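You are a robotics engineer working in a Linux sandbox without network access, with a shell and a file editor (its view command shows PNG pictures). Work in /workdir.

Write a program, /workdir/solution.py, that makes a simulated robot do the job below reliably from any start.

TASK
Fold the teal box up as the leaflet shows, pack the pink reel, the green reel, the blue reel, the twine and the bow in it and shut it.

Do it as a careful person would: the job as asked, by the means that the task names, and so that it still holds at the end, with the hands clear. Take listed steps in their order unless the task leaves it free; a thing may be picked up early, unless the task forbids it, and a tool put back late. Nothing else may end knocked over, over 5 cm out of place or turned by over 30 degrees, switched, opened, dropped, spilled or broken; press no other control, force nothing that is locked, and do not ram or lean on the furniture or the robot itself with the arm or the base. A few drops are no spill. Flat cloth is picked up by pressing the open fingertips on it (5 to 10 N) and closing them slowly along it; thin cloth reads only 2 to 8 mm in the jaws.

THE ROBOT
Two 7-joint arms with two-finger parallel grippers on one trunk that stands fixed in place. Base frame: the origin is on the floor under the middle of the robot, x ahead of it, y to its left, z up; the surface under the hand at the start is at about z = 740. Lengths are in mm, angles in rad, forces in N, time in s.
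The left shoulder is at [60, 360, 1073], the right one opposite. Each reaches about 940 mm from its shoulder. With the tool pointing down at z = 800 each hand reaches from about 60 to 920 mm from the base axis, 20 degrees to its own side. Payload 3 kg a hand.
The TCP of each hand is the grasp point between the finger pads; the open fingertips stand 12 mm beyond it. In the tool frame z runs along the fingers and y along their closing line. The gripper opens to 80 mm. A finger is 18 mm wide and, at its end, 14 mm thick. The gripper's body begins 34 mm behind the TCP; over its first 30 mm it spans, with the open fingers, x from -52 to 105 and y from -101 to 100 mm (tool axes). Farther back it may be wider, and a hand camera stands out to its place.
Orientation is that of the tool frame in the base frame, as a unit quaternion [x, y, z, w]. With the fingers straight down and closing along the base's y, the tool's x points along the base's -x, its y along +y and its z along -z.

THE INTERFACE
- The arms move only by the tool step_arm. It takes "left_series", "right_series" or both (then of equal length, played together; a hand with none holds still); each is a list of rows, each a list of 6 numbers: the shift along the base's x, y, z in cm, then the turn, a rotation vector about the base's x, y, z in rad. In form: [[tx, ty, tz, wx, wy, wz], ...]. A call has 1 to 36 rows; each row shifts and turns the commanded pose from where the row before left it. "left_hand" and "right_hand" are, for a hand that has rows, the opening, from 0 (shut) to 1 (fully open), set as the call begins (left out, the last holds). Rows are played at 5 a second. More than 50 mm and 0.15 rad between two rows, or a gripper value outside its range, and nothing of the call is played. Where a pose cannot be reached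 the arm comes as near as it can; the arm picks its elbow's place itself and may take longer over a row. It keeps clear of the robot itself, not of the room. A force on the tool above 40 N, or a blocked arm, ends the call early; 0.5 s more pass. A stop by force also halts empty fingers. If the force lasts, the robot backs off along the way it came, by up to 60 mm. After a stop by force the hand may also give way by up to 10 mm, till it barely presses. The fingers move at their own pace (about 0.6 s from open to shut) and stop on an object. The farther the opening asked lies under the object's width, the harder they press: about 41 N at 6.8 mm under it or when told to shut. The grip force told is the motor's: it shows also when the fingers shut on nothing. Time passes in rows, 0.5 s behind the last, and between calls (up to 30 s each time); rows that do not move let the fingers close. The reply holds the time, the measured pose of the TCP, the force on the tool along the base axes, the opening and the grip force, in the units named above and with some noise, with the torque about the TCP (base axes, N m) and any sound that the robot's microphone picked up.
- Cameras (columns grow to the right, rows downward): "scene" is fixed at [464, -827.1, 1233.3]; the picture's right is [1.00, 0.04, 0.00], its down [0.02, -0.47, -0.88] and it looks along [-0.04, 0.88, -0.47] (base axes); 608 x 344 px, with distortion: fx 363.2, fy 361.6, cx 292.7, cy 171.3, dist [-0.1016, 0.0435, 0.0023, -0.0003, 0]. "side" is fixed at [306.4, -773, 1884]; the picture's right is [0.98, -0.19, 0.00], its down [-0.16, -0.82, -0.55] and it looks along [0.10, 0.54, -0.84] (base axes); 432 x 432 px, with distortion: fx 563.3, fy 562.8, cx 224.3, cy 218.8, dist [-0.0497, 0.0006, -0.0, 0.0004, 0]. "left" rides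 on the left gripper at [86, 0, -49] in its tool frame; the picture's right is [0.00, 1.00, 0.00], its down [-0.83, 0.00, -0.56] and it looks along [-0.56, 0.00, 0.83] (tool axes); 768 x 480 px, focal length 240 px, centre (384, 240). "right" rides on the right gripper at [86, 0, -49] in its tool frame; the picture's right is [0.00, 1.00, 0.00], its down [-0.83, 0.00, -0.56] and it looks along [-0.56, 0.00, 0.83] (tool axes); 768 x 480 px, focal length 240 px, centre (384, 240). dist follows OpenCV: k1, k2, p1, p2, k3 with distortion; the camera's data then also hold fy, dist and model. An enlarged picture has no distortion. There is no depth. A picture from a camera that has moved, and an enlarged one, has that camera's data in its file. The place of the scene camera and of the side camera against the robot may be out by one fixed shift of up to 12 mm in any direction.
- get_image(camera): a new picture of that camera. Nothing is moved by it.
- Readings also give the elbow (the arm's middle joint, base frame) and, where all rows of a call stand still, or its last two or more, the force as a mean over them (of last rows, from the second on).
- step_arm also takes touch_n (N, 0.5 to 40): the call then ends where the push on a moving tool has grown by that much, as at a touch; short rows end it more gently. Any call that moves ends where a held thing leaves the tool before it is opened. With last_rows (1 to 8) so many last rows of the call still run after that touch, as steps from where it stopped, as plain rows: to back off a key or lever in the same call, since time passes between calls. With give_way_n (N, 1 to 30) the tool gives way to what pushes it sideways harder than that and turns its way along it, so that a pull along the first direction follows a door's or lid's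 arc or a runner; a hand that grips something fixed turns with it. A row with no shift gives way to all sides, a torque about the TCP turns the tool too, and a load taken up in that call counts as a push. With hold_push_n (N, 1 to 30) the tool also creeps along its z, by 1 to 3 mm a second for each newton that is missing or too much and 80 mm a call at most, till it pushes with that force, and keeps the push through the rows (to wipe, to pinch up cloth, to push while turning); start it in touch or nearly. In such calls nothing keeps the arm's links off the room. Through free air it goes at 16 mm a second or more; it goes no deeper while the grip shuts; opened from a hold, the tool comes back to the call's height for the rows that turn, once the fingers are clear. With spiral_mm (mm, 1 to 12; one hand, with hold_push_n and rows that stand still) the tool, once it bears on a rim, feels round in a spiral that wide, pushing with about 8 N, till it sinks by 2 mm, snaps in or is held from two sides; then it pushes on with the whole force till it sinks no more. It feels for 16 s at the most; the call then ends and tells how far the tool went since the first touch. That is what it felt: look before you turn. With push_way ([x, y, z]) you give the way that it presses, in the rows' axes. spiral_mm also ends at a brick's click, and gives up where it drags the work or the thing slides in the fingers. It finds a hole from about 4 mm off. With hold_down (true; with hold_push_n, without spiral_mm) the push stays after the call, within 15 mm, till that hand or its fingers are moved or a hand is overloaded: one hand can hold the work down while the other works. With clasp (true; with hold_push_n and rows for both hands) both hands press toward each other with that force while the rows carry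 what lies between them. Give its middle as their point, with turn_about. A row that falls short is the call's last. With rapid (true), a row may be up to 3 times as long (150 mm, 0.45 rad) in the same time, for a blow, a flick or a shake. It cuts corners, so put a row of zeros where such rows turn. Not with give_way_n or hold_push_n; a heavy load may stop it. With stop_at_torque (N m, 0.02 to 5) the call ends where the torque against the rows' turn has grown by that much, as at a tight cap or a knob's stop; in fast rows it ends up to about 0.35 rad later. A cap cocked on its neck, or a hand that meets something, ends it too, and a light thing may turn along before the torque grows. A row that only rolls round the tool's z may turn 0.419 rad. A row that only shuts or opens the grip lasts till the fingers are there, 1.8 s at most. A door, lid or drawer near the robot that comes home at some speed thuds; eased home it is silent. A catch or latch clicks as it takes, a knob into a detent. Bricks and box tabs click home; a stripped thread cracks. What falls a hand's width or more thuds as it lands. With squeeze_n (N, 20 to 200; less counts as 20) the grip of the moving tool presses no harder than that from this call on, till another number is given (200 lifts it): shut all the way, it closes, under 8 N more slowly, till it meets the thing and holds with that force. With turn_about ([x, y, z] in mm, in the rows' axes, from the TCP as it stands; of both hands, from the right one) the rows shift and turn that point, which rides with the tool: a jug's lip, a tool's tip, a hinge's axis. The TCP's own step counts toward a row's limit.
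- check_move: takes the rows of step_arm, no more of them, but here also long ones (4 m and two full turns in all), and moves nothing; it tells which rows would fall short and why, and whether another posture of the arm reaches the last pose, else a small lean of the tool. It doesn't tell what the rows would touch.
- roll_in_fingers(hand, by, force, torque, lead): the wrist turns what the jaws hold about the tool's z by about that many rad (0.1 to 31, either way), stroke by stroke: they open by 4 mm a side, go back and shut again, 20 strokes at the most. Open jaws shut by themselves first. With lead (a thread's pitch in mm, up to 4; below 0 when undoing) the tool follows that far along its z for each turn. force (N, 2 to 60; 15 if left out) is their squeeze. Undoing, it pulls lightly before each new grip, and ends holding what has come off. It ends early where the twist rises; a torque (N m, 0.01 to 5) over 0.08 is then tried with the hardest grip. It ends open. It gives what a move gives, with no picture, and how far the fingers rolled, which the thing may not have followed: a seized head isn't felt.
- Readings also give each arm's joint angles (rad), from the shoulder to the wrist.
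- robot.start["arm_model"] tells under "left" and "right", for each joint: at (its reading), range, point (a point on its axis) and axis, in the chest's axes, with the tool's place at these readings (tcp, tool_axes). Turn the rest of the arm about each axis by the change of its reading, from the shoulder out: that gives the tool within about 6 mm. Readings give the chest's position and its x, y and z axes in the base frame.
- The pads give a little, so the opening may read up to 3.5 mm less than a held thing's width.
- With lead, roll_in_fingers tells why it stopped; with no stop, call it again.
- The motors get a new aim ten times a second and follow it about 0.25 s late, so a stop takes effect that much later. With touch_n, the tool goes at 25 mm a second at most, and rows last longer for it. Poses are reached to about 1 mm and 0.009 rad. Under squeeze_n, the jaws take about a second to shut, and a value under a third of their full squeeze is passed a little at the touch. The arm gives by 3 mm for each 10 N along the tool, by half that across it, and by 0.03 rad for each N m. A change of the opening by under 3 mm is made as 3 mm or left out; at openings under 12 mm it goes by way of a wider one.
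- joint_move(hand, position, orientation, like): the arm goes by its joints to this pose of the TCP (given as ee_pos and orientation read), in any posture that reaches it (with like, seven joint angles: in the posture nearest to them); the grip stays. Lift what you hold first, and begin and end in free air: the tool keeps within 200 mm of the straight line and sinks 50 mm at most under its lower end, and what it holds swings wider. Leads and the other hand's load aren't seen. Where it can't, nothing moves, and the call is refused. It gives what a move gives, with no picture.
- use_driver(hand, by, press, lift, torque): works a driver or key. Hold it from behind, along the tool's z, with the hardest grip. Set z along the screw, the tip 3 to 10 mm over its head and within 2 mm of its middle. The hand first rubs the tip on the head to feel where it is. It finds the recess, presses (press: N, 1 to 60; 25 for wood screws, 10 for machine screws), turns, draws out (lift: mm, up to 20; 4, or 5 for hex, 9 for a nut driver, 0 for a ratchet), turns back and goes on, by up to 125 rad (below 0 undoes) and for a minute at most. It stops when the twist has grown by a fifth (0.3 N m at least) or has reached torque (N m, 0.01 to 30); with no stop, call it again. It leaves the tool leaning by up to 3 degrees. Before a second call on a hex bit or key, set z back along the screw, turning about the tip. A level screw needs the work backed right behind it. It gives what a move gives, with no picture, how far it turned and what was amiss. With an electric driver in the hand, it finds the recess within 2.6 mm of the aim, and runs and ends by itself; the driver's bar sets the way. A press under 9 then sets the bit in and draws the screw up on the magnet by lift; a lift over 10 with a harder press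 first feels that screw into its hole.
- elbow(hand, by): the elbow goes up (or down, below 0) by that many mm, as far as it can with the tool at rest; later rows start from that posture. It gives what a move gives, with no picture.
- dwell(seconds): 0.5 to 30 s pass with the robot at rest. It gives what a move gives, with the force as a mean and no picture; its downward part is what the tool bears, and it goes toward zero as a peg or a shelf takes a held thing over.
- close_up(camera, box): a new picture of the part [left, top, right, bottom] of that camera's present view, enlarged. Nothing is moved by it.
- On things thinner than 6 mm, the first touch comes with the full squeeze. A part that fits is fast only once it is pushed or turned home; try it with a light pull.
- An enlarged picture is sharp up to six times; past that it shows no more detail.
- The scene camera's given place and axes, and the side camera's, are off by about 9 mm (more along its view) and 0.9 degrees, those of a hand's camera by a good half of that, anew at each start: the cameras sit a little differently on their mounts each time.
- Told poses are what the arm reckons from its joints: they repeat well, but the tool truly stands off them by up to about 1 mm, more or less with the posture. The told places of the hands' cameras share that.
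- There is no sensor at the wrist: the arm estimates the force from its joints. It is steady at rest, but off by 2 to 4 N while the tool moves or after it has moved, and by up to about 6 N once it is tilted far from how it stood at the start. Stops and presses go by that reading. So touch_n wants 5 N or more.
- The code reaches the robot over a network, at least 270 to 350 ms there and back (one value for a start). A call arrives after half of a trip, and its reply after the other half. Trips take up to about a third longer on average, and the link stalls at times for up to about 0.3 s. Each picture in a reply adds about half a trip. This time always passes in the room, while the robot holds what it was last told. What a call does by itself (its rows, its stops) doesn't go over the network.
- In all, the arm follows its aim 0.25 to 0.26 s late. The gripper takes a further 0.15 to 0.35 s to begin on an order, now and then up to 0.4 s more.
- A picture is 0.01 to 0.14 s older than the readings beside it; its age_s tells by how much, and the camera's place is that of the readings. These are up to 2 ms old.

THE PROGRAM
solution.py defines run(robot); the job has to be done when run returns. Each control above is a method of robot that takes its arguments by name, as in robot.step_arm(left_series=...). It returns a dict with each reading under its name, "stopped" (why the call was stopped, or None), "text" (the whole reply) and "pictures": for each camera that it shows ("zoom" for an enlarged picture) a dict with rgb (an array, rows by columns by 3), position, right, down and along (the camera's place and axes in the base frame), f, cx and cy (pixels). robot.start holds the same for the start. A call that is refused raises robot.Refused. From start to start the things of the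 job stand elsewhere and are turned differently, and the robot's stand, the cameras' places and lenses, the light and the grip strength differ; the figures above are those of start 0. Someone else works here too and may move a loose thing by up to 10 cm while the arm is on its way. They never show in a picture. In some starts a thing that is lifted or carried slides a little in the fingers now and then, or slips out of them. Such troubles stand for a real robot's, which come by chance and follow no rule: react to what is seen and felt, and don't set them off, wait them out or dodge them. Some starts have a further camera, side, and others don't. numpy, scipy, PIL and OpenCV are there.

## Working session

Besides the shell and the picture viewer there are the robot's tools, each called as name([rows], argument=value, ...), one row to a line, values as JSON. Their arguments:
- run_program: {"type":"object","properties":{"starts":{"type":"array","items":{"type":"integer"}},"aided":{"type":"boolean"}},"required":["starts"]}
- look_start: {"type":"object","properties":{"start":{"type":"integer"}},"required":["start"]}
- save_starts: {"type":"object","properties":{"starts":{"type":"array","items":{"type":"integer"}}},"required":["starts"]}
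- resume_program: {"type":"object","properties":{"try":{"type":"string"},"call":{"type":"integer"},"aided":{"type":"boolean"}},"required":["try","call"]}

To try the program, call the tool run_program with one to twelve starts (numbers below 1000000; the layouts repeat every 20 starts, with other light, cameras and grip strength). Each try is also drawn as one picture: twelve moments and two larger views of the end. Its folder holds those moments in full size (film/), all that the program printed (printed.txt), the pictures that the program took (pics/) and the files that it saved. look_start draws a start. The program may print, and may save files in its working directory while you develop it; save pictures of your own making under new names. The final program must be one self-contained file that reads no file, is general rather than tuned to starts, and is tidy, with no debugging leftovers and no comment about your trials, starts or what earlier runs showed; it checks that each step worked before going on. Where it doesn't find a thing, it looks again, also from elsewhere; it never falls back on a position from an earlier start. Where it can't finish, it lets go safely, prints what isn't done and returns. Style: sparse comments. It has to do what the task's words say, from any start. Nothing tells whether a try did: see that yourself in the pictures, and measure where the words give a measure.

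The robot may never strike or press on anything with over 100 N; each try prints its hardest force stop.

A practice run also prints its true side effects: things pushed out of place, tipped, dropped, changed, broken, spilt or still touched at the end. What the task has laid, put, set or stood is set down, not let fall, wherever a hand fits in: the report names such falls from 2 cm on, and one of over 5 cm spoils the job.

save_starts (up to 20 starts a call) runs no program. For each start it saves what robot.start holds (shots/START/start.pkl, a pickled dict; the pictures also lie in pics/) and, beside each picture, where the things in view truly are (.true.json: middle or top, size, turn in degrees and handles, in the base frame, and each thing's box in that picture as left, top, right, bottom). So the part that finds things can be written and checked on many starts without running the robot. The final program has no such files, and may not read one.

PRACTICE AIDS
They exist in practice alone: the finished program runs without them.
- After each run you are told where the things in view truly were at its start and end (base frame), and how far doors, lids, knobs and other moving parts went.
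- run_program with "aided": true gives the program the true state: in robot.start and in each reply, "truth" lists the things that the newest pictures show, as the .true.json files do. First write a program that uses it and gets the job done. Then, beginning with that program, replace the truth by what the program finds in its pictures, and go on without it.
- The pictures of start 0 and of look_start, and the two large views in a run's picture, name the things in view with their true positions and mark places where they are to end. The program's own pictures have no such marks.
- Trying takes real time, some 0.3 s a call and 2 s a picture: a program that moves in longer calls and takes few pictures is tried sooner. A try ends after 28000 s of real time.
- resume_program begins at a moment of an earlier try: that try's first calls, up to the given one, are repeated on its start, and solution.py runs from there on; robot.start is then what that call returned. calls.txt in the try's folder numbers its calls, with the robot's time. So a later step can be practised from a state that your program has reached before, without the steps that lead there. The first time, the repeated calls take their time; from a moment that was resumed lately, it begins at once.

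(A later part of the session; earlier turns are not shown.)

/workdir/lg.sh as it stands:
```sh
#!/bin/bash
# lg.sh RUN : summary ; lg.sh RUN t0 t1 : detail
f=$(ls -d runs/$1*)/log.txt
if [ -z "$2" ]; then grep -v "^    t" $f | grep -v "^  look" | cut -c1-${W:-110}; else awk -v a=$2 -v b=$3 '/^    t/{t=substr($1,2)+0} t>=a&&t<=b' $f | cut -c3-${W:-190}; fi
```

run_program(starts=[141,142,143,157,159,150,154], aided=true)

```text
start 141: the program ran to its end; ended at 1538 s after 705 calls; force stops 1, the hardest at 40 N; side effects: none; picture: runs/085_start141/film.png
truly, at the start (base frame, mm): teal box middle [550.0, -258.0, 741.0], turned -174.0 degrees; pink reel middle [739.0, -33.0, 757.0], turned -8.0 degrees; teal box inside top [550.0, -260.0, 743.0], turned -174.0 degrees; green reel middle [666.0, 19.0, 757.0], turned -8.0 degrees; blue reel middle [751.0, 50.0, 757.0], turned -8.0 degrees; twine middle [677.0, 102.0, 757.0], turned -8.0 degrees; bow middle [762.0, 133.0, 757.0], turned -8.0 degrees; teal box back wall middle [561.0, -363.0, 741.0], turned to -0.0 degrees (shut 90.0, open 0.0); teal box right back ear middle [451.0, -374.0, 741.0], turned to 0.0 degrees (shut 90.0, open 0.0); yellow t-shirt middle [651.0, 409.0, 770.0], its own corners (two of the hem, then the upper outer ends) [[621.0, 397.0, 751.0], [646.0, 392.0, 741.0], [711.0, 324.0, 741.0], [628.0, 510.0, 742.0]], the middle of its top edge [697.0, 427.0, 742.0], 22% lying open; gift wrap work board middle [711.0, 55.0, 744.0], turned -8.0 degrees; teal box left back ear middle [670.0, -351.0, 741.0], turned to 0.0 degrees (shut 90.0, open 0.0); teal box right side middle [440.0, -269.0, 741.0], turned to 0.0 degrees (shut 90.0, open 0.0); teal box lid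 middle [571.0, -462.0, 741.0], turned to 0.0 degrees (shut 90.0, open 0.0); teal box left side middle [660.0, -247.0, 741.0], turned to 0.0 degrees (shut 90.0, open 0.0); teal box right lid wing middle [472.0, -476.0, 741.0], turned to 0.0 degrees (shut 90.0, open 0.0)
truly, at the end (base frame, mm): teal box middle [496.0, -51.0, 741.0], turned -161.0 degrees; pink reel middle [484.0, -113.0, 752.0], turned -35.0 degrees; teal box inside top [497.0, -53.0, 743.0], turned -161.0 degrees; green reel middle [544.0, -87.0, 752.0], turned -35.0 degrees; blue reel middle [446.0, -57.0, 752.0], turned 40.0 degrees; twine middle [545.0, -21.0, 752.0], turned -5.0 degrees; bow middle [483.0, -15.0, 752.0], turned -5.0 degrees; teal box wall top middle [470.0, 23.0, 789.0], turned to 82.1 degrees (shut 90.0, open 0.0); teal box right front ear middle [416.0, 4.0, 765.0], turned to 89.6 degrees (shut 90.0, open 0.0); teal box lid middle [499.0, -58.0, 786.0], turned to 94.7 degrees (shut 90.0, open 0.0); teal box inner wall middle [471.0, 19.0, 766.0], turned to 97.0 degrees (shut 90.0, open 0.0); teal box front wall middle [469.0, 26.0, 765.0], turned to 89.4 degrees (shut 90.0, open 0.0); teal box lid flap middle [473.0, 15.0, 764.0], turned to 85.0 degrees (shut 90.0, open 0.0); teal box right lid wing middle [421.0, -82.0, 767.0], turned to 92.7 degrees (shut 90.0, open 0.0); teal box right side middle [414.0, -80.0, 765.0], turned to 89.6 degrees (shut 90.0, open 0.0); teal box left front ear middle [524.0, 42.0, 765.0], turned to 89.6 degrees (shut 90.0, open 0.0)
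truly, parts that move: teal box back wall turns from 90 (shut) to 0 (open) degrees: -0 at the start, -1.7 to 90.6 on the way, 87.5 at the end; teal box right back ear turns from 90 (shut) to 0 (open) degrees: 0 at the start, -68.2 to 170.2 on the way, 89.7 at the end; teal box left back ear turns from 90 (shut) to 0 (open) degrees: 0 at the start, -47.7 to 172 on the way, 89.7 at the end; teal box right side turns from 90 (shut) to 0 (open) degrees: 0 at the start, 0 to 158.5 on the way, 89.6 at the end; teal box lid turns from 90 (shut) to 0 (open) degrees: 0 at the start, 0 to 94.7 on the way, 94.7 at the end; teal box left side turns from 90 (shut) to 0 (open) degrees: 0 at the start, 0 to 152.6 on the way, 89.6 at the end; teal box right lid wing turns from 90 (shut) to 0 (open) degrees: 0 at the start, 0 to 172 on the way, 92.7 at the end; teal box left lid wing turns from 90 (shut) to 0 (open) degrees: 0 at the start, 0 to 172 on the way, 94 at the end
DONE t1538

start 142: the program ran to its end; ended at 1346 s after 611 calls; force stops 0; side effects: none; picture: runs/085_start142/film.png
truly, at the start (base frame, mm): teal box middle [528.0, -179.0, 741.0], turned 178.0 degrees; pink reel middle [710.0, 117.0, 757.0], turned 62.0 degrees; teal box inside top [528.0, -181.0, 743.0], turned 178.0 degrees; green reel middle [635.0, 66.0, 757.0], turned 62.0 degrees; blue reel middle [635.0, 156.0, 757.0], turned 62.0 degrees; twine middle [561.0, 106.0, 757.0], turned 62.0 degrees; bow middle [561.0, 196.0, 757.0], turned 62.0 degrees; yellow t-shirt middle [602.0, 409.0, 770.0], its own corners (two of the hem, then the upper outer ends) [[571.0, 396.0, 751.0], [596.0, 392.0, 741.0], [661.0, 324.0, 741.0], [578.0, 509.0, 742.0]], the middle of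 its top edge [647.0, 426.0, 742.0], 22% lying open; teal box left side middle [638.0, -183.0, 741.0], turned to 0.0 degrees (shut 90.0, open 0.0); teal box left back ear middle [634.0, -288.0, 741.0], turned to 0.0 degrees (shut 90.0, open 0.0); teal box back wall middle [524.0, -284.0, 741.0], turned to -0.0 degrees (shut 90.0, open 0.0); teal box left lid wing middle [620.0, -391.0, 741.0], turned to 0.0 degrees (shut 90.0, open 0.0); teal box left front ear middle [642.0, -76.0, 741.0], turned to -0.0 degrees (shut 90.0, open 0.0); teal box lid middle [520.0, -384.0, 741.0], turned to 0.0 degrees (shut 90.0, open 0.0); teal box front wall middle [532.0, -74.0, 741.0], turned to -0.0 degrees (shut 90.0, open 0.0); teal box right side middle [418.0, -175.0, 741.0], turned to 0.0 degrees (shut 90.0, open 0.0)
truly, at the end (base frame, mm): teal box middle [543.0, -105.0, 741.0], turned 179.0 degrees; pink reel middle [510.0, -155.0, 752.0], turned 61.0 degrees; teal box inside top [543.0, -107.0, 743.0], turned 179.0 degrees; green reel middle [575.0, -158.0, 752.0], turned 61.0 degrees; blue reel middle [491.0, -94.0, 752.0], turned 64.0 degrees; twine middle [595.0, -96.0, 752.0], turned 61.0 degrees; bow middle [545.0, -65.0, 752.0], turned 62.0 degrees; teal box wall top middle [545.0, -27.0, 789.0], turned to 81.9 degrees (shut 90.0, open 0.0); teal box right front ear middle [487.0, -26.0, 765.0], turned to 89.6 degrees (shut 90.0, open 0.0); teal box lid middle [543.0, -113.0, 786.0], turned to 94.5 degrees (shut 90.0, open 0.0); teal box inner wall middle [545.0, -31.0, 766.0], turned to 97.1 degrees (shut 90.0, open 0.0); teal box front wall middle [545.0, -24.0, 765.0], turned to 89.4 degrees (shut 90.0, open 0.0); teal box lid flap middle [544.0, -35.0,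 764.0], turned to 85.2 degrees (shut 90.0, open 0.0); teal box right lid wing middle [462.0, -109.0, 768.0], turned to 92.9 degrees (shut 90.0, open 0.0); teal box right side middle [457.0, -104.0, 765.0], turned to 89.5 degrees (shut 90.0, open 0.0); teal box left front ear middle [602.0, -28.0, 765.0], turned to 89.6 degrees (shut 90.0, open 0.0)
truly, parts that move: teal box left side turns from 90 (shut) to 0 (open) degrees: 0 at the start, 0 to 154.2 on the way, 88.8 at the end; teal box left back ear turns from 90 (shut) to 0 (open) degrees: 0 at the start, -52.9 to 171.6 on the way, 89.6 at the end; teal box back wall turns from 90 (shut) to 0 (open) degrees: -0 at the start, -1.6 to 90.6 on the way, 87.5 at the end; teal box left lid wing turns from 90 (shut) to 0 (open) degrees: 0 at the start, 0 to 172 on the way, 93.9 at the end; teal box left front ear turns from 90 (shut) to 0 (open) degrees: -0 at the start, -52.9 to 171.8 on the way, 89.6 at the end; teal box lid turns from 90 (shut) to 0 (open) degrees: 0 at the start, 0 to 94.5 on the way, 94.5 at the end; teal box front wall turns from 90 (shut) to 0 (open) degrees: -0 at the start, -0 to 90.8 on the way, 89.4 at the end; teal box right side turns from 90 (shut) to 0 (open) degrees: 0 at the start, 0 to 158.9 on the way, 89.5 at the end
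DONE t1346

start 143: the program ran to its end; ended at 1381 s after 618 calls; force stops 0; side effects: none; picture: runs/085_start143/film.png
truly, at the start (base frame, mm): teal box middle [490.0, -158.0, 741.0], turned 146.0 degrees; pink reel middle [535.0, 273.0, 757.0], turned 121.0 degrees; teal box inside top [489.0, -160.0, 743.0], turned 146.0 degrees; green reel middle [539.0, 183.0, 757.0], turned 121.0 degrees; blue reel middle [463.0, 231.0, 757.0], turned 121.0 degrees; twine middle [467.0, 140.0, 757.0], turned 121.0 degrees; bow middle [390.0, 188.0, 757.0], turned 121.0 degrees; teal box left side middle [581.0, -219.0, 741.0], turned to 0.0 degrees (shut 90.0, open 0.0); teal box front wall middle [548.0, -71.0, 741.0], turned to -0.0 degrees (shut 90.0, open 0.0); yellow t-shirt middle [551.0, 559.0, 770.0], its own corners (two of the hem, then the upper outer ends) [[521.0, 547.0, 751.0], [546.0, 542.0, 741.0], [611.0, 474.0, 741.0], [528.0, 660.0, 742.0]], the middle of its top edge [597.0, 577.0, 742.0], 22% lying open; teal box left front ear middle [641.0, -130.0, 741.0], turned to -0.0 degrees (shut 90.0, open 0.0); gift wrap work board middle [483.0, 196.0, 744.0], turned 121.0 degrees; teal box wall top middle [563.0, -48.0, 741.0], turned to -0.0 degrees (shut 90.0, open 0.0); teal box back wall middle [431.0, -246.0, 741.0], turned to -0.0 degrees (shut 90.0, open 0.0); teal box left back ear middle [523.0, -306.0, 741.0], turned to 0.0 degrees (shut 90.0, open 0.0); teal box inner wall middle [578.0, -26.0, 741.0], turned to 0.0 degrees (shut 90.0, open 0.0)
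truly, at the end (base frame, mm): teal box middle [576.0, -104.0, 741.0], turned 171.0 degrees; pink reel middle [535.0, -147.0, 752.0], turned 121.0 degrees; teal box inside top [575.0, -106.0, 743.0], turned 171.0 degrees; green reel middle [601.0, -159.0, 752.0], turned 121.0 degrees; blue reel middle [527.0, -85.0, 752.0], turned 125.0 degrees; twine middle [629.0, -101.0, 752.0], turned 127.0 degrees; bow middle [582.0, -67.0, 752.0], turned 121.0 degrees; teal box wall top middle [587.0, -27.0, 789.0], turned to 82.3 degrees (shut 90.0, open 0.0); teal box right front ear middle [531.0, -18.0, 765.0], turned to 89.6 degrees (shut 90.0, open 0.0); teal box lid middle [574.0, -111.0, 786.0], turned to 94.1 degrees (shut 90.0, open 0.0); teal box inner wall middle [587.0, -30.0, 766.0], turned to 96.7 degrees (shut 90.0, open 0.0); teal box front wall middle [588.0, -23.0, 765.0], turned to 89.4 degrees (shut 90.0, open 0.0); teal box lid flap middle [586.0, -35.0, 765.0], turned to 85.6 degrees (shut 90.0, open 0.0); teal box right lid wing middle [495.0, -96.0, 768.0], turned to 92.7 degrees (shut 90.0, open 0.0); teal box right side middle [490.0, -91.0, 765.0], turned to 89.4 degrees (shut 90.0, open 0.0); teal box left front ear middle [644.0, -35.0, 765.0], turned to 89.6 degrees (shut 90.0, open 0.0)
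truly, parts that move: teal box left side turns from 90 (shut) to 0 (open) degrees: 0 at the start, 0 to 157.5 on the way, 89.4 at the end; teal box front wall turns from 90 (shut) to 0 (open) degrees: -0 at the start, -0 to 90.8 on the way, 89.4 at the end; teal box left front ear turns from 90 (shut) to 0 (open) degrees: -0 at the start, -64.1 to 170.5 on the way, 89.6 at the end; teal box wall top turns from 90 (shut) to 0 (open) degrees: -0 at the start, -0 to 98.3 on the way, 82.3 at the end; teal box back wall turns from 90 (shut) to 0 (open) degrees: -0 at the start, -1.7 to 90.7 on the way, 87.4 at the end; teal box left back ear turns from 90 (shut) to 0 (open) degrees: 0 at the start, -64 to 172 on the way, 89.6 at the end; teal box inner wall turns from 90 (shut) to 0 (open) degrees: 0 at the start, -1.2 to 106.5 on the way, 96.7 at the end; teal box left lid wing turns from 90 (shut) to 0 (open) degrees: 0 at the start, 0 to 172 on the way, 93.7 at the end
DONE t1381

start 157: the program ran to its end; ended at 1340 s after 618 calls; force stops 2, the hardest at 42 N; side effects: none; picture: runs/085_start157/film.png
truly, at the start (base frame, mm): teal box middle [420.0, -117.0, 741.0], turned 176.0 degrees; pink reel middle [501.0, 191.0, 757.0], turned -78.0 degrees; teal box inside top [419.0, -119.0, 743.0], turned 176.0 degrees; green reel middle [526.0, 278.0, 757.0], turned -78.0 degrees; blue reel middle [583.0, 208.0, 757.0], turned -78.0 degrees; twine middle [608.0, 295.0, 757.0], turned -78.0 degrees; bow middle [665.0, 225.0, 757.0], turned -78.0 degrees; teal box left front ear middle [537.0, -18.0, 741.0], turned to -0.0 degrees (shut 90.0, open 0.0); teal box front wall middle [427.0, -12.0, 741.0], turned to -0.0 degrees (shut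 90.0, open 0.0); teal box left side middle [529.0, -125.0, 741.0], turned to 0.0 degrees (shut 90.0, open 0.0); teal box wall top middle [429.0, 15.0, 741.0], turned to -0.0 degrees (shut 90.0, open 0.0); teal box inner wall middle [430.0, 41.0, 741.0], turned to 0.0 degrees (shut 90.0, open 0.0); teal box right front ear middle [317.0, -3.0, 741.0], turned to -0.0 degrees (shut 90.0, open 0.0); teal box left back ear middle [522.0, -229.0, 741.0], turned to 0.0 degrees (shut 90.0, open 0.0); box leaflet middle [674.0, -229.0, 873.0], turned -88.0 degrees; teal box back wall middle [412.0, -222.0, 741.0], turned to -0.0 degrees (shut 90.0, open 0.0)
truly, at the end (base frame, mm): teal box middle [385.0, 60.0, 742.0], turned 170.0 degrees; pink reel middle [501.0, 191.0, 757.0], turned -78.0 degrees; teal box inside top [384.0, 58.0, 743.0], turned 170.0 degrees; green reel middle [526.0, 278.0, 757.0], turned -78.0 degrees; blue reel middle [583.0, 208.0, 757.0], turned -78.0 degrees; twine middle [608.0, 295.0, 757.0], turned -78.0 degrees; bow middle [665.0, 225.0, 757.0], turned -78.0 degrees; teal box wall top middle [399.0, 137.0, 789.0], turned to 82.0 degrees (shut 90.0, open 0.0); teal box inner wall middle [398.0, 134.0, 766.0], turned to 97.0 degrees (shut 90.0, open 0.0); teal box front wall middle [399.0, 141.0, 765.0], turned to 89.4 degrees (shut 90.0, open 0.0); teal box left front ear middle [455.0, 127.0, 766.0], turned to 89.6 degrees (shut 90.0, open 0.0); teal box right front ear middle [342.0, 147.0, 766.0], turned to 89.6 degrees (shut 90.0, open 0.0); teal box left side middle [470.0, 44.0, 765.0], turned to 88.8 degrees (shut 90.0, open 0.0); teal box right side middle [299.0, 76.0, 765.0], turned to 88.8 degrees (shut 90.0, open 0.0); teal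 box left back ear middle [430.0, -27.0, 765.0], turned to 92.4 degrees (shut 90.0, open 0.0); teal box right back ear middle [311.0, -5.0, 765.0], turned to 93.3 degrees (shut 90.0, open 0.0)
truly, parts that move: teal box left front ear turns from 90 (shut) to 0 (open) degrees: -0 at the start, -74.6 to 170.7 on the way, 89.6 at the end; teal box front wall turns from 90 (shut) to 0 (open) degrees: -0 at the start, -0 to 90.8 on the way, 89.4 at the end; teal box left side turns from 90 (shut) to 0 (open) degrees: 0 at the start, 0 to 160 on the way, 88.8 at the end; teal box wall top turns from 90 (shut) to 0 (open) degrees: -0 at the start, -0 to 98.3 on the way, 82 at the end; teal box inner wall turns from 90 (shut) to 0 (open) degrees: 0 at the start, -0.4 to 105.8 on the way, 97 at the end; teal box right front ear turns from 90 (shut) to 0 (open) degrees: -0 at the start, -72.7 to 170.6 on the way, 89.6 at the end; teal box left back ear turns from 90 (shut) to 0 (open) degrees: 0 at the start, -74.5 to 170.5 on the way, 92.4 at the end; teal box back wall turns from 90 (shut) to 0 (open) degrees: -0 at the start, -0.4 to 0.1 on the way, -0 at the end
Looking again: a hand met more force than it should
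Looking again: a hand met more force than it should
Looking again: the box is not where it was
Looking again: the box is not where it was
Looking again: the box is not where it was
Looking again: the box is not where it was
TROUBLE the box is not where it was t1340 ['    ~~~~~~~~~^^^^^^', '    try: return super().look(hand,*g)', '  File "solution.py", line 895, in look']

start 159: the program ran to its end; ended at 1873 s after 890 calls; force stops 1, the hardest at 42 N; side effects: none; picture: runs/085_start159/film.png
truly, at the start (base frame, mm): teal box middle [437.0, -295.0, 741.0], turned 166.0 degrees; pink reel middle [330.0, 28.0, 757.0], turned -109.0 degrees; teal box inside top [436.0, -297.0, 743.0], turned 166.0 degrees; green reel middle [395.0, 90.0, 757.0], turned -109.0 degrees; blue reel middle [409.0, 1.0, 757.0], turned -109.0 degrees; twine middle [475.0, 64.0, 757.0], turned -109.0 degrees; bow middle [489.0, -26.0, 757.0], turned -109.0 degrees; teal box left side middle [544.0, -321.0, 741.0], turned to 0.0 degrees (shut 90.0, open 0.0); teal box left back ear middle [519.0, -423.0, 741.0], turned to 0.0 degrees (shut 90.0, open 0.0); box leaflet middle [743.0, -363.0, 873.0], turned -99.0 degrees; teal box left front ear middle [569.0, -217.0, 741.0], turned to -0.0 degrees (shut 90.0, open 0.0); teal box back wall middle [412.0, -398.0, 741.0], turned to -0.0 degrees (shut 90.0, open 0.0); teal box front wall middle [462.0, -193.0, 741.0], turned to -0.0 degrees (shut 90.0, open 0.0); teal box wall top middle [468.0, -167.0, 741.0], turned to -0.0 degrees (shut 90.0, open 0.0); gift wrap work board middle [422.0, 39.0, 744.0], turned -109.0 degrees; teal box inner wall middle [474.0, -141.0, 741.0], turned to 0.0 degrees (shut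 90.0, open 0.0)
truly, at the end (base frame, mm): teal box middle [501.0, -167.0, 741.0], turned 175.0 degrees; pink reel middle [463.0, -212.0, 752.0], turned -120.0 degrees; teal box inside top [500.0, -169.0, 743.0], turned 175.0 degrees; green reel middle [528.0, -220.0, 752.0], turned -135.0 degrees; blue reel middle [449.0, -153.0, 752.0], turned -119.0 degrees; twine middle [554.0, -161.0, 752.0], turned -119.0 degrees; bow middle [503.0, -129.0, 752.0], turned -120.0 degrees; teal box wall top middle [507.0, -89.0, 789.0], turned to 81.5 degrees (shut 90.0, open 0.0); teal box right front ear middle [450.0, -84.0, 765.0], turned to 89.6 degrees (shut 90.0, open 0.0); teal box lid middle [500.0, -174.0, 786.0], turned to 94.3 degrees (shut 90.0, open 0.0); teal box inner wall middle [506.0, -93.0, 766.0], turned to 97.5 degrees (shut 90.0, open 0.0); teal box front wall middle [507.0, -86.0, 765.0], turned to 89.4 degrees (shut 90.0, open 0.0); teal box lid flap middle [506.0, -97.0, 765.0], turned to 85.4 degrees (shut 90.0, open 0.0); teal box right lid wing middle [419.0, -165.0, 768.0], turned to 92.0 degrees (shut 90.0, open 0.0); teal box right side middle [414.0, -160.0, 765.0], turned to 89.7 degrees (shut 90.0, open 0.0); teal box left front ear middle [564.0, -94.0, 765.0], turned to 89.6 degrees (shut 90.0, open 0.0)
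truly, parts that move: teal box left side turns from 90 (shut) to 0 (open) degrees: 0 at the start, 0 to 159.7 on the way, 88.8 at the end; teal box left back ear turns from 90 (shut) to 0 (open) degrees: 0 at the start, -73.4 to 171.7 on the way, 89.6 at the end; teal box left front ear turns from 90 (shut) to 0 (open) degrees: -0 at the start, -73.4 to 171.5 on the way, 89.6 at the end; teal box back wall turns from 90 (shut) to 0 (open) degrees: -0 at the start, -1.7 to 90.6 on the way, 87.4 at the end; teal box front wall turns from 90 (shut) to 0 (open) degrees: -0 at the start, -0 to 90.8 on the way, 89.4 at the end; teal box wall top turns from 90 (shut) to 0 (open) degrees: -0 at the start, -0 to 98.3 on the way, 81.5 at the end; teal box inner wall turns from 90 (shut) to 0 (open) degrees: 0 at the start, 0 to 107.6 on the way, 97.5 at the end; teal box right side turns from 90 (shut) to 0 (open) degrees: 0 at the start, 0 to 158.6 on the way, 89.7 at the end
Looking again: a hand met more force than it should
Looking again: the box is not where it was
DONE t1873

start 150: the program ran to its end; ended at 1536 s after 681 calls; force stops 1, the hardest at 67 N; side effects: none; picture: runs/085_start150/film.png
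truly, at the start (base frame, mm): teal box middle [490.0, -217.0, 741.0], turned 161.0 degrees; pink reel middle [460.0, 268.0, 757.0], turned -143.0 degrees; teal box inside top [490.0, -219.0, 743.0], turned 161.0 degrees; green reel middle [549.0, 282.0, 757.0], turned -143.0 degrees; blue reel middle [510.0, 201.0, 757.0], turned -143.0 degrees; twine middle [600.0, 215.0, 757.0], turned -143.0 degrees; bow middle [561.0, 134.0, 757.0], turned -143.0 degrees; gift wrap work board middle [542.0, 225.0, 744.0], turned -143.0 degrees; teal box front wall middle [524.0, -117.0, 741.0], turned to -0.0 degrees (shut 90.0, open 0.0); teal box wall top middle [532.0, -92.0, 741.0], turned to -0.0 degrees (shut 90.0, open 0.0); teal box left side middle [595.0, -252.0, 741.0], turned to 0.0 degrees (shut 90.0, open 0.0); teal box inner wall middle [541.0, -67.0, 741.0], turned to 0.0 degrees (shut 90.0, open 0.0); teal box left front ear middle [629.0, -150.0, 741.0], turned to -0.0 degrees (shut 90.0, open 0.0); yellow t-shirt middle [602.0, 509.0, 770.0], its own corners (two of the hem, then the upper outer ends) [[571.0, 496.0, 751.0], [596.0, 492.0, 741.0], [661.0, 424.0, 741.0], [578.0, 609.0, 742.0]], the middle of its top edge [647.0, 526.0, 742.0], 22% lying open; teal box right side middle [386.0, -182.0, 741.0], turned to 0.0 degrees (shut 90.0, open 0.0); teal box right front ear middle [420.0, -80.0, 741.0], turned to -0.0 degrees (shut 90.0, open 0.0)
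truly, at the end (base frame, mm): teal box middle [526.0, -18.0, 741.0], turned -177.0 degrees; pink reel middle [495.0, -71.0, 752.0], turned -113.0 degrees; teal box inside top [526.0, -19.0, 743.0], turned -177.0 degrees; green reel middle [561.0, -66.0, 752.0], turned -143.0 degrees; blue reel middle [477.0, -10.0, 752.0], turned -143.0 degrees; twine middle [581.0, -2.0, 752.0], turned -143.0 degrees; bow middle [524.0, 21.0, 752.0], turned -143.0 degrees; teal box wall top middle [522.0, 61.0, 789.0], turned to 81.6 degrees (shut 90.0, open 0.0); teal box right front ear middle [464.0, 57.0, 765.0], turned to 89.6 degrees (shut 90.0, open 0.0); teal box lid middle [527.0, -25.0, 786.0], turned to 94.6 degrees (shut 90.0, open 0.0); teal box inner wall middle [522.0, 57.0, 766.0], turned to 97.4 degrees (shut 90.0, open 0.0); teal box front wall middle [521.0, 64.0, 765.0], turned to 89.4 degrees (shut 90.0, open 0.0); teal box lid flap middle [522.0, 53.0, 764.0], turned to 85.1 degrees (shut 90.0, open 0.0); teal box right lid wing middle [445.0, -27.0, 768.0], turned to 92.7 degrees (shut 90.0, open 0.0); teal box right side middle [440.0, -23.0, 765.0], turned to 89.5 degrees (shut 90.0, open 0.0); teal box left front ear middle [579.0, 64.0, 765.0], turned to 89.6 degrees (shut 90.0, open 0.0)
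truly, parts that move: teal box front wall turns from 90 (shut) to 0 (open) degrees: -0 at the start, -0 to 90.7 on the way, 89.4 at the end; teal box wall top turns from 90 (shut) to 0 (open) degrees: -0 at the start, -0 to 98.4 on the way, 81.6 at the end; teal box left side turns from 90 (shut) to 0 (open) degrees: 0 at the start, 0 to 159 on the way, 89.5 at the end; teal box inner wall turns from 90 (shut) to 0 (open) degrees: 0 at the start, 0 to 108.2 on the way, 97.4 at the end; teal box left front ear turns from 90 (shut) to 0 (open) degrees: -0 at the start, -70.3 to 170 on the way, 89.6 at the end; teal box right side turns from 90 (shut) to 0 (open) degrees: 0 at the start, 0 to 158.9 on the way, 89.5 at the end; teal box right front ear turns from 90 (shut) to 0 (open) degrees: -0 at the start, -70.7 to 167.1 on the way, 89.6 at the end; teal box left back ear turns from 90 (shut) to 0 (open) degrees: 0 at the start, -70.2 to 172 on the way, 89.7 at the end
Looking again: a hand met more force than it should
DONE t1536

start 154: the program ran to its end; ended at 1505 s after 680 calls; force stops 1, the hardest at 40 N; side effects: none; picture: runs/085_start154/film.png
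truly, at the start (base frame, mm): teal box middle [537.0, -229.0, 741.0], turned 143.0 degrees; pink reel middle [498.0, 234.0, 757.0], turned 119.0 degrees; teal box inside top [536.0, -231.0, 743.0], turned 143.0 degrees; green reel middle [500.0, 144.0, 757.0], turned 119.0 degrees; blue reel middle [425.0, 194.0, 757.0], turned 119.0 degrees; twine middle [426.0, 104.0, 757.0], turned 119.0 degrees; bow middle [351.0, 154.0, 757.0], turned 119.0 degrees; gift wrap work board middle [444.0, 159.0, 744.0], turned 119.0 degrees; teal box right side middle [449.0, -163.0, 741.0], turned to 0.0 degrees (shut 90.0, open 0.0); teal box right front ear middle [514.0, -77.0, 741.0], turned to -0.0 degrees (shut 90.0, open 0.0); teal box front wall middle [600.0, -145.0, 741.0], turned to -0.0 degrees (shut 90.0, open 0.0); teal box wall top middle [617.0, -124.0, 741.0], turned to -0.0 degrees (shut 90.0, open 0.0); teal box inner wall middle [633.0, -103.0, 741.0], turned to 0.0 degrees (shut 90.0, open 0.0); teal box right back ear middle [386.0, -246.0, 741.0], turned to 0.0 degrees (shut 90.0, open 0.0); teal box back wall middle [473.0, -313.0, 741.0], turned to -0.0 degrees (shut 90.0, open 0.0); yellow t-shirt middle [552.0, 509.0, 770.0], its own corners (two of the hem, then the upper outer ends) [[521.0, 496.0, 751.0], [546.0, 492.0, 741.0], [611.0, 424.0, 741.0], [528.0, 609.0, 742.0]], the middle of its top edge [597.0, 526.0, 742.0], 22% lying open
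truly, at the end (base frame, mm): teal box middle [545.0, -104.0, 741.0], turned 179.0 degrees; pink reel middle [512.0, -150.0, 752.0], turned 118.0 degrees; teal box inside top [545.0, -106.0, 743.0], turned 179.0 degrees; green reel middle [576.0, -155.0, 752.0], turned 134.0 degrees; blue reel middle [493.0, -93.0, 752.0], turned 118.0 degrees; twine middle [596.0, -94.0, 752.0], turned 118.0 degrees; bow middle [546.0, -66.0, 752.0], turned 118.0 degrees; teal box wall top middle [546.0, -26.0, 789.0], turned to 82.5 degrees (shut 90.0, open 0.0); teal box right front ear middle [489.0, -25.0, 765.0], turned to 89.6 degrees (shut 90.0, open 0.0); teal box lid middle [545.0, -111.0, 787.0], turned to 94.0 degrees (shut 90.0, open 0.0); teal box inner wall middle [546.0, -30.0, 766.0], turned to 96.5 degrees (shut 90.0, open 0.0); teal box lid flap middle [546.0, -34.0, 766.0], turned to 85.7 degrees (shut 90.0, open 0.0); teal box front wall middle [546.0, -23.0, 765.0], turned to 89.4 degrees (shut 90.0, open 0.0); teal box right lid wing middle [464.0, -108.0, 768.0], turned to 93.0 degrees (shut 90.0, open 0.0); teal box right side middle [458.0, -103.0, 765.0], turned to 89.4 degrees (shut 90.0, open 0.0); teal box left front ear middle [604.0, -27.0, 765.0], turned to 89.6 degrees (shut 90.0, open 0.0)
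truly, parts that move: teal box right side turns from 90 (shut) to 0 (open) degrees: 0 at the start, 0 to 158.9 on the way, 89.4 at the end; teal box right front ear turns from 90 (shut) to 0 (open) degrees: -0 at the start, -70 to 170.7 on the way, 89.6 at the end; teal box front wall turns from 90 (shut) to 0 (open) degrees: -0 at the start, -0 to 90.8 on the way, 89.4 at the end; teal box wall top turns from 90 (shut) to 0 (open) degrees: -0 at the start, -0 to 98.3 on the way, 82.5 at the end; teal box inner wall turns from 90 (shut) to 0 (open) degrees: 0 at the start, 0 to 108.7 on the way, 96.5 at the end; teal box right back ear turns from 90 (shut) to 0 (open) degrees: 0 at the start, -70 to 171.3 on the way, 89.6 at the end; teal box back wall turns from 90 (shut) to 0 (open) degrees: -0 at the start, -1.7 to 90.6 on the way, 87.4 at the end; teal box left side turns from 90 (shut) to 0 (open) degrees: 0 at the start, 0 to 156.9 on the way, 88.8 at the end
Looking again: a hand met more force than it should
DONE t1505
```

```bash
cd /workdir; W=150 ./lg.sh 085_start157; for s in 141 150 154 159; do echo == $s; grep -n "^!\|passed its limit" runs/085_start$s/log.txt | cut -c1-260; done
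```

```text
STEP -1 finding the box t0 [0.0,0.0,0.0]
  find v1 moved[418.3,-115.9,176.0] err[1.8,-1.0,-0.0]
STEP 0 the near side t109 [419.7,-117.4,176.0]
STEP 1 the far side t188 [418.8,-117.8,175.4]
 SLIDE [418.8,-117.8,175.4] [380.0,-370.0,160.0]
  find v11 moved[-40.1,-249.2,-15.5] err[0.5,0.0,-0.0] fe+=-36/-35 s+=87/88 be+=-36/-35
 SLID [378.5,-367.8,160.0]
STEP 2 the near front ear t344 [378.9,-368.9,159.1]
 SLIDE [378.9,-368.9,159.1] [388.0,-110.0,190.0]
  find v17 moved[5.9,258.8,30.1] err[0.2,-0.2,-0.4] be+=-36/-35 s+=87/86 be-=-37/-36 s-=86/85 fe+=-36/-35
 SLID [384.8,-109.9,189.6]
STEP 3 the far front ear t458 [384.8,-110.2,189.6]
STEP 4 the front wall t488 [384.7,-110.1,189.7]
STEP 5 the far back ear t634 [383.5,-114.8,189.0]
 SLIDE [383.5,-114.8,189.0] [380.0,70.0,165.0]
  find v32 moved[-2.6,184.0,-23.9] err[-0.5,-0.3,0.1] top=80/81 fe+=90/93 inner=99/97 front=90/90 fe-=90/93 s+=89/88
 SLID [380.6,69.1,165.1]
STEP 6 the near back ear t737 [378.5,69.5,165.5]
STEP 7 the flap t768 [378.7,69.2,165.4]
! t806 a hand met more force than it should @do/fold_up/grip_edge
  find v41 moved[-0.4,1.3,-0.1] err[-1.9,-0.0,-0.9] top=82/81 fe+=90/93 inner=97/97 front=89/90 fe-=90/93 s+=89/87
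! t874 a hand met more force than it should @do/fold_up/grip_edge
  find v45 moved[0.4,1.4,-0.2] err[-2.4,-0.1,-1.0] top=82/81 fe+=90/93 inner=97/97 front=89/90 fe-=90/93 s+=89/86 flap=0/6
STEP 8 the far wing t969 [380.2,68.4,165.3]
 SLIDE [380.2,68.4,165.3] [380.0,60.0,170.0]
  find v51 moved[14.7,-11.8,3.5] err[-4.0,0.3,-0.9] top=82/81 fe+=90/93 front=89/90 inner=97/97 flap=49/51 fe-=90/93 s+=89/84
 SLID [387.9,58.0,169.1]
STEP 9 the near wing t1097 [384.4,58.8,169.4]
 SLIDE [384.4,58.8,169.4] [380.0,-250.0,205.0]
! t1117 the box is not where it was @make_room/slide/slide
  find v57 moved[4.2,0.4,-0.6] err[-3.6,0.1,-1.2] top=82/81 fe+=90/93 front=89/90 inner=97/97 flap=49/51 w-=95/97 fe-=90/93 s+=89/85
 SLIDE [388.5,59.2,168.8] [380.0,-250.0,205.0]
! t1171 the box is not where it was @make_room/slide/slide
  find v60 moved[-2.2,0.8,0.5] err[-1.3,-0.2,-0.7] top=82/81 fe+=90/93 front=89/90 inner=97/97 flap=49/51 w-=95/97 fe-=90/93 s+=89/87
 SLIDE [386.3,60.0,169.3] [380.0,-250.0,205.0]
! t1226 the box is not where it was @make_room/slide/slide
  find v63 moved[0.3,-0.1,-0.1] err[-1.6,-0.2,-0.8] top=82/81 fe+=90/93 front=89/91 inner=97/97 flap=49/51 w-=95/96 fe-=90/93 s+=89/87
 SLIDE [386.6,59.9,169.2] [380.0,-250.0,205.0]
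! t1280 the box is not where it was @make_room/slide/slide
  find v66 moved[0.8,-0.5,-0.1] err[-2.4,0.2,-0.9] top=82/81 fe+=90/93 front=89/90 inner=97/97 flap=49/50 w-=95/95 fe-=90/93 s+=89/86
 SLIDE [387.3,59.4,169.1] [380.0,-250.0,205.0]
! END the box is not where it was
== 141
100:    t338 go L[31.5,-60.9,15.1] e[0.0,0.0,0.0] F[-0.6,0.8,-0.2] g61 stopped in row 2 (left hand): the force on the tool passed its limit at 40 N (the readings are from after the stop); the commanded pose is now the mea
== 150
304:    t960 go l[-0.3,144.7,17.9] e[-4.4,1.5,0.1] F[-0.3,0.7,1.3] g70 R[140.5,248.6,12.4] e[0.0,0.0,0.0] F[-0.3,-0.9,0.2] g10 stopped in row 15 (right hand): the force on the tool passed its limit at 67 N (the readings are from after the stop); the commanded 
305:! t960 a hand met more force than it should @do/fold_up/grip_edge
== 154
32:    t125 go R[-27.9,113.7,15.3] e[0.0,0.0,0.0] F[0.6,0.4,2.5] g80 stopped in row 10 (right hand): the force on the tool passed its limit at 40 N (the readings are from after the stop); the commanded pose is now the m
33:! t125 a hand met more force than it should @make_room/slide/slide
== 159
374:    t1186 go l[-0.7,145.3,17.6] e[-3.8,2.0,0.1] F[1.0,-0.7,4.5] g70 R[140.4,247.9,12.1] e[0.0,0.0,0.0] F[-0.2,-0.5,0.6] g10 stopped in row 13 (right hand): the force on the tool passed its limit at 42 N (the readings are from after the stop); the commanded
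375:! t1186 a hand met more force than it should @do/fold_up/grip_edge
547:! t1666 the box is not where it was @make_room/slide/slide
```

View /workdir/runs/085_start157/film.png

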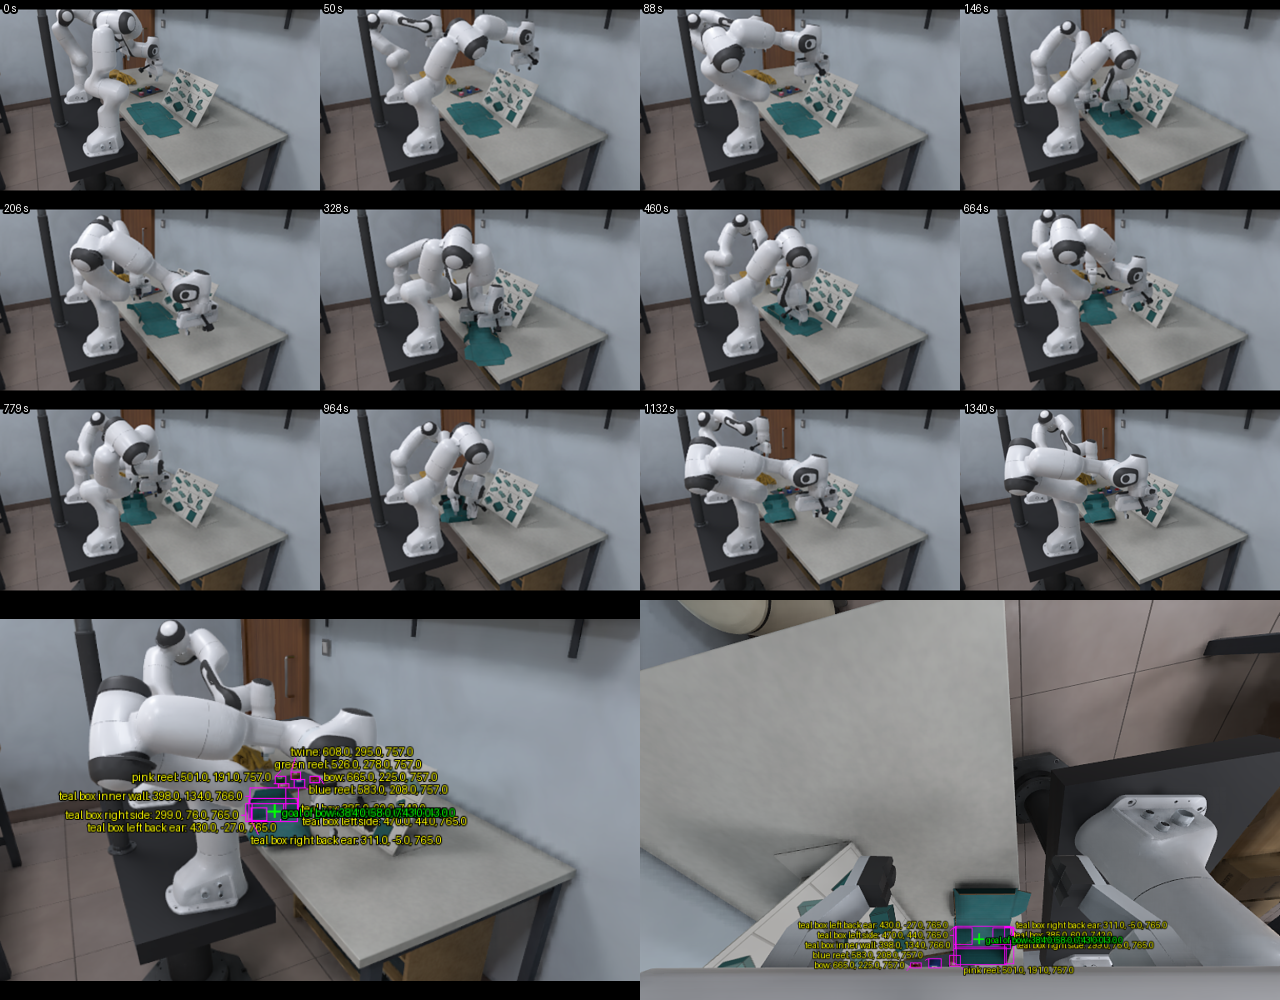

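```bash
cd /workdir && cat off.py; ./lg.sh 085_start157 1090 1175
```

```text
import pickle,glob,json,sys,time
for f in ('core','kin','vis','room'): exec(open(f'/workdir/{f}.py').read())
np.set_printoptions(precision=2,suppress=True,linewidth=170)
def whitefor(path,hand):
    return white_of(cv2.imdecode(pickle.load(open(path[:-8]+('v000.pkl' if hand==L else 'v001.pkl'),'rb'))[2],1))
def loadv(path,mounts=None):
    hand,cam,png,sph,truth=pickle.load(open(path,'rb'))[:5]
    cam=dict(cam,rgb=cv2.imdecode(png,1))
    v=View(cam,(mounts or {}).get(hand,np.zeros(6)),whitefor(path,hand),sph); v.hand=hand; v.truth=truth; v.raw=cam['rgb']
    return v
def startv(s,hand):
    S=pickle.load(open(f'/workdir/shots/{s}/start.pkl','rb'))
    other=R if hand==L else L
    pose=lambda h:(np.array(S[h+'_ee_pos']),Rot.from_quat(S[h+'_orientation']).as_matrix())
    parts=[finger_spheres(*pose(h),80) for h in (L,R)]+[Arm(S,other).spheres(np.array(S[other+'_joint angles']))]
    v=View(S['pictures'][hand],np.zeros(6),white_of(S['pictures'][hand]['rgb']),[np.concatenate(c) for c in zip(*parts)]); v.hand=hand; v.raw=S['pictures'][hand]['rgb']
    return v
def save(ims,cols,name='pics/m.png'):
    ims=[np.ascontiguousarray(i) for i in ims]
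    while len(ims)%cols: ims.append(np.zeros_like(ims[0]))
    cv2.imwrite(name,np.vstack([np.hstack(ims[i:i+cols]) for i in range(0,len(ims),cols)])[...,::-1])
def truth(s):
    return {t['name']:t for f in glob.glob(f'/workdir/shots/{s%20}/pics/*.true.json') for t in json.load(open(f))['things']}
def tbox(s):
    b=truth(s)['teal box']; return Box((*b['centre'][:2],b['yaw']))
def roompic(room,s=None):
    im=np.zeros((*room.SHAPE,3),np.uint8); im[room.to_edge>0]=(170,170,170); im[room.to_thing<=0]=(60,60,220); im[room.to_tall<=0]=(220,60,60)
    if hasattr(room,'dbg'): im[room.dbg[2]]=im[room.dbg[2]]//2+np.array((0,70,70),np.uint8)
    if s is not None:
        T=truth(s)
        for n,col in (('box leaflet',(255,255,0)),('gift wrap work board',(0,255,0))):
            if n not in T: continue
            t=T[n]; c=vec(*t['centre'][:2]); r=turn(UP,t['yaw'])[:2,:2]
            P=np.array([c+r@(vec(a,b)*t['size'][:2]/2) for a,b in ((1,1),(1,-1),(-1,-1),(-1,1))])
            cv2.polylines(im,[np.round((P-room.CORNER)/4)[:,::-1].astype(np.int32)],True,col)
    return np.ascontiguousarray(im[::-1,::-1])
SURV={s:f'runs/061_start{s}' for s in (40,43,44,47,48,51,52,54,56,57,58,59)}; SURV.update({21:'runs/060_start21',26:'runs/060_start26'})
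SURV.update({s:f'runs/066_start{s}' for s in (60,63,65,69,73,79)})
def survey(s):
    mounts={h:np.zeros(6) for h in (L,R)}
    vs=[loadv(f,mounts) for f in sorted(glob.glob(SURV[s]+'/v00[0-5].pkl'))]
    f=fit_box(vs,tbox(s),{},list(mounts.values()),(14,10,6,3,3)); box,q=f.box,f.good/(f.good+f.bad)
    return vs,box,q,mounts
def loadlook(run,n):
    hand,cam,png,sph,truth,pose,ang,mount,white=pickle.load(open(glob.glob(f'/workdir/runs/{run}*')[0]+f'/v{n:03d}.pkl','rb'))
    cam=dict(cam,rgb=cv2.imdecode(png,1)); v=View(cam,mount,white if white is not None and white[1]==1 else whitefor(glob.glob(f'/workdir/runs/{run}*')[0]+'/v000.pkl',hand),sph); v.hand=hand; v.truth=truth; v.raw=cam['rgb']; v.white=white
    return v,Box(pose,ang)
def slack_of(b): return {n:4.0 if abs(a)>3 else 0.7 for n,a in b.angles.items()}
def overlay(v,box,gain=1.5):
    im=np.clip(v.raw*gain,0,255).astype(np.uint8); im[v.open==0]//=2
    for f in box.faces()[::2]: cv2.polylines(im,[np.round(v.project(f)*16).astype(np.int32)],True,(255,255,0),1,cv2.LINE_AA,4)
    (o,p,pix,n),t=match_outline(v,box,3)
    for u in pix: cv2.circle(im,tuple(np.round(u).astype(int).tolist()),2,(255,0,0),-1)
    P,tr,fo,off=v.dbg
    for u in P[tr&(~fo|(abs(off)>1.8))]: cv2.circle(im,tuple(np.round(u).astype(int).tolist()),3,(255,0,255),1)
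    return im
  t1093 go l[-0.8,146.7,17.0] e[1.6,1.9,-0.6] F[5.4,-1.4,24.3] g70 R[-120.9,247.6,34.8] e[0.0,-0.2,-0.5] F[1.1,-1.4,0.3] g0 
  t1096 go l[-0.8,146.7,17.0] e[1.6,1.9,-0.6] F[5.0,-0.9,23.8] g70 R[-120.7,247.4,130.1] e[0.2,-0.4,0.1] F[-0.8,-2.6,-1.5] g0 
look v54 r moved[0.1,-0.1,-0.6] err[0.6,0.3,0.4] be-=92/92 be+=93/93 w-=95/98 flap=49/51 s-=89/92 s+=89/85
EP 9 the near wing t1097 [384.4,58.8,169.4]
LIDE [384.4,58.8,169.4] [380.0,-250.0,205.0]
  t1101 go L[-4.0,144.4,119.4] e[-0.2,-0.2,-10.6] F[1.8,-3.3,-0.7] g70 
  t1108 hop r 7.1s sw40 e[0.2,0.5,0.3] q[-2.8,0.7,1.9,2.8,-0.9,0.9,-1.5] 
  t1110 transit R[-57.1,673.0,190.1] e[-0.3,0.4,0.1] F[-1.0,-0.5,-0.2] g0 
  t1114 hop l 4.5s sw35 e[0.5,0.4,0.0] q[-1.1,0.6,1.5,2.6,-1.0,0.8,-2.0] 
  t1116 transit L[0.3,-77.4,130.0] e[0.3,0.6,0.0] F[0.0,0.0,-0.6] g34 
look v55 l moved[0.0,0.0,0.0] err[0.4,1.3,-0.6] top=82/81 inner=97/97 front=89/90 fe-=90/93 fe+=90/93 s-=89/92 s+=89/85 be+=93/93 be-=92/92
t1117 the box is not where it was @make_room/slide/slide
  t1120 go R[-56.8,672.7,244.7] e[0.4,-0.1,-0.6] F[0.4,-0.5,0.1] g0 
  t1122 go L[0.2,-77.8,189.7] e[-0.1,-0.4,-0.3] F[-0.4,-0.1,0.9] g34 
  t1130 hop l 8.0s sw38 e[0.0,0.1,0.2] q[-1.9,0.8,2.5,2.6,-0.5,1.3,0.9] 
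  t1132 transit L[-369.9,-199.8,350.2] e[0.1,0.2,0.2] F[1.0,1.4,-0.7] g80 
  t1141 hop r 8.8s sw38 e[-0.2,0.1,-0.2] q[-1.9,0.8,2.5,2.6,-0.5,1.3,0.9] 
  t1143 transit R[-370.2,200.2,349.8] e[-0.2,0.2,-0.2] F[0.4,-0.9,0.6] g80 
find v57 moved[4.2,0.4,-0.6] err[-3.6,0.1,-1.2] top=82/81 fe+=90/93 front=89/90 inner=97/97 flap=49/51 w-=95/97 fe-=90/93 s+=89/85
LIDE [388.5,59.2,168.8] [380.0,-250.0,205.0]
  t1161 hop r 14.8s sw50 e[-0.0,0.1,-0.5] q[-2.7,0.9,1.9,2.7,-1.0,1.1,-1.4] 
  t1162 transit R[-58.8,673.8,189.7] e[0.1,-0.3,-0.3] F[-0.5,-0.9,1.1] g80 
  t1168 hop l 6.1s sw36 e[0.3,-0.2,-0.2] q[-1.0,0.6,1.5,2.6,-1.0,0.8,-2.1] 
  t1170 transit L[-0.1,-78.2,129.9] e[-0.1,-0.2,-0.1] F[-0.3,1.0,0.2] g34 
look v58 l moved[0.0,0.0,0.0] err[-3.6,0.1,-1.2] top=82/81 inner=97/97 front=89/90 fe-=90/93 fe+=90/93 s-=89/91 s+=89/85 be-=92/91 be+=93/93
t1171 the box is not where it was @make_room/slide/slide
  t1174 go R[-58.7,673.9,244.9] e[0.3,0.2,0.2] F[0.9,-2.2,-0.4] g80 
```

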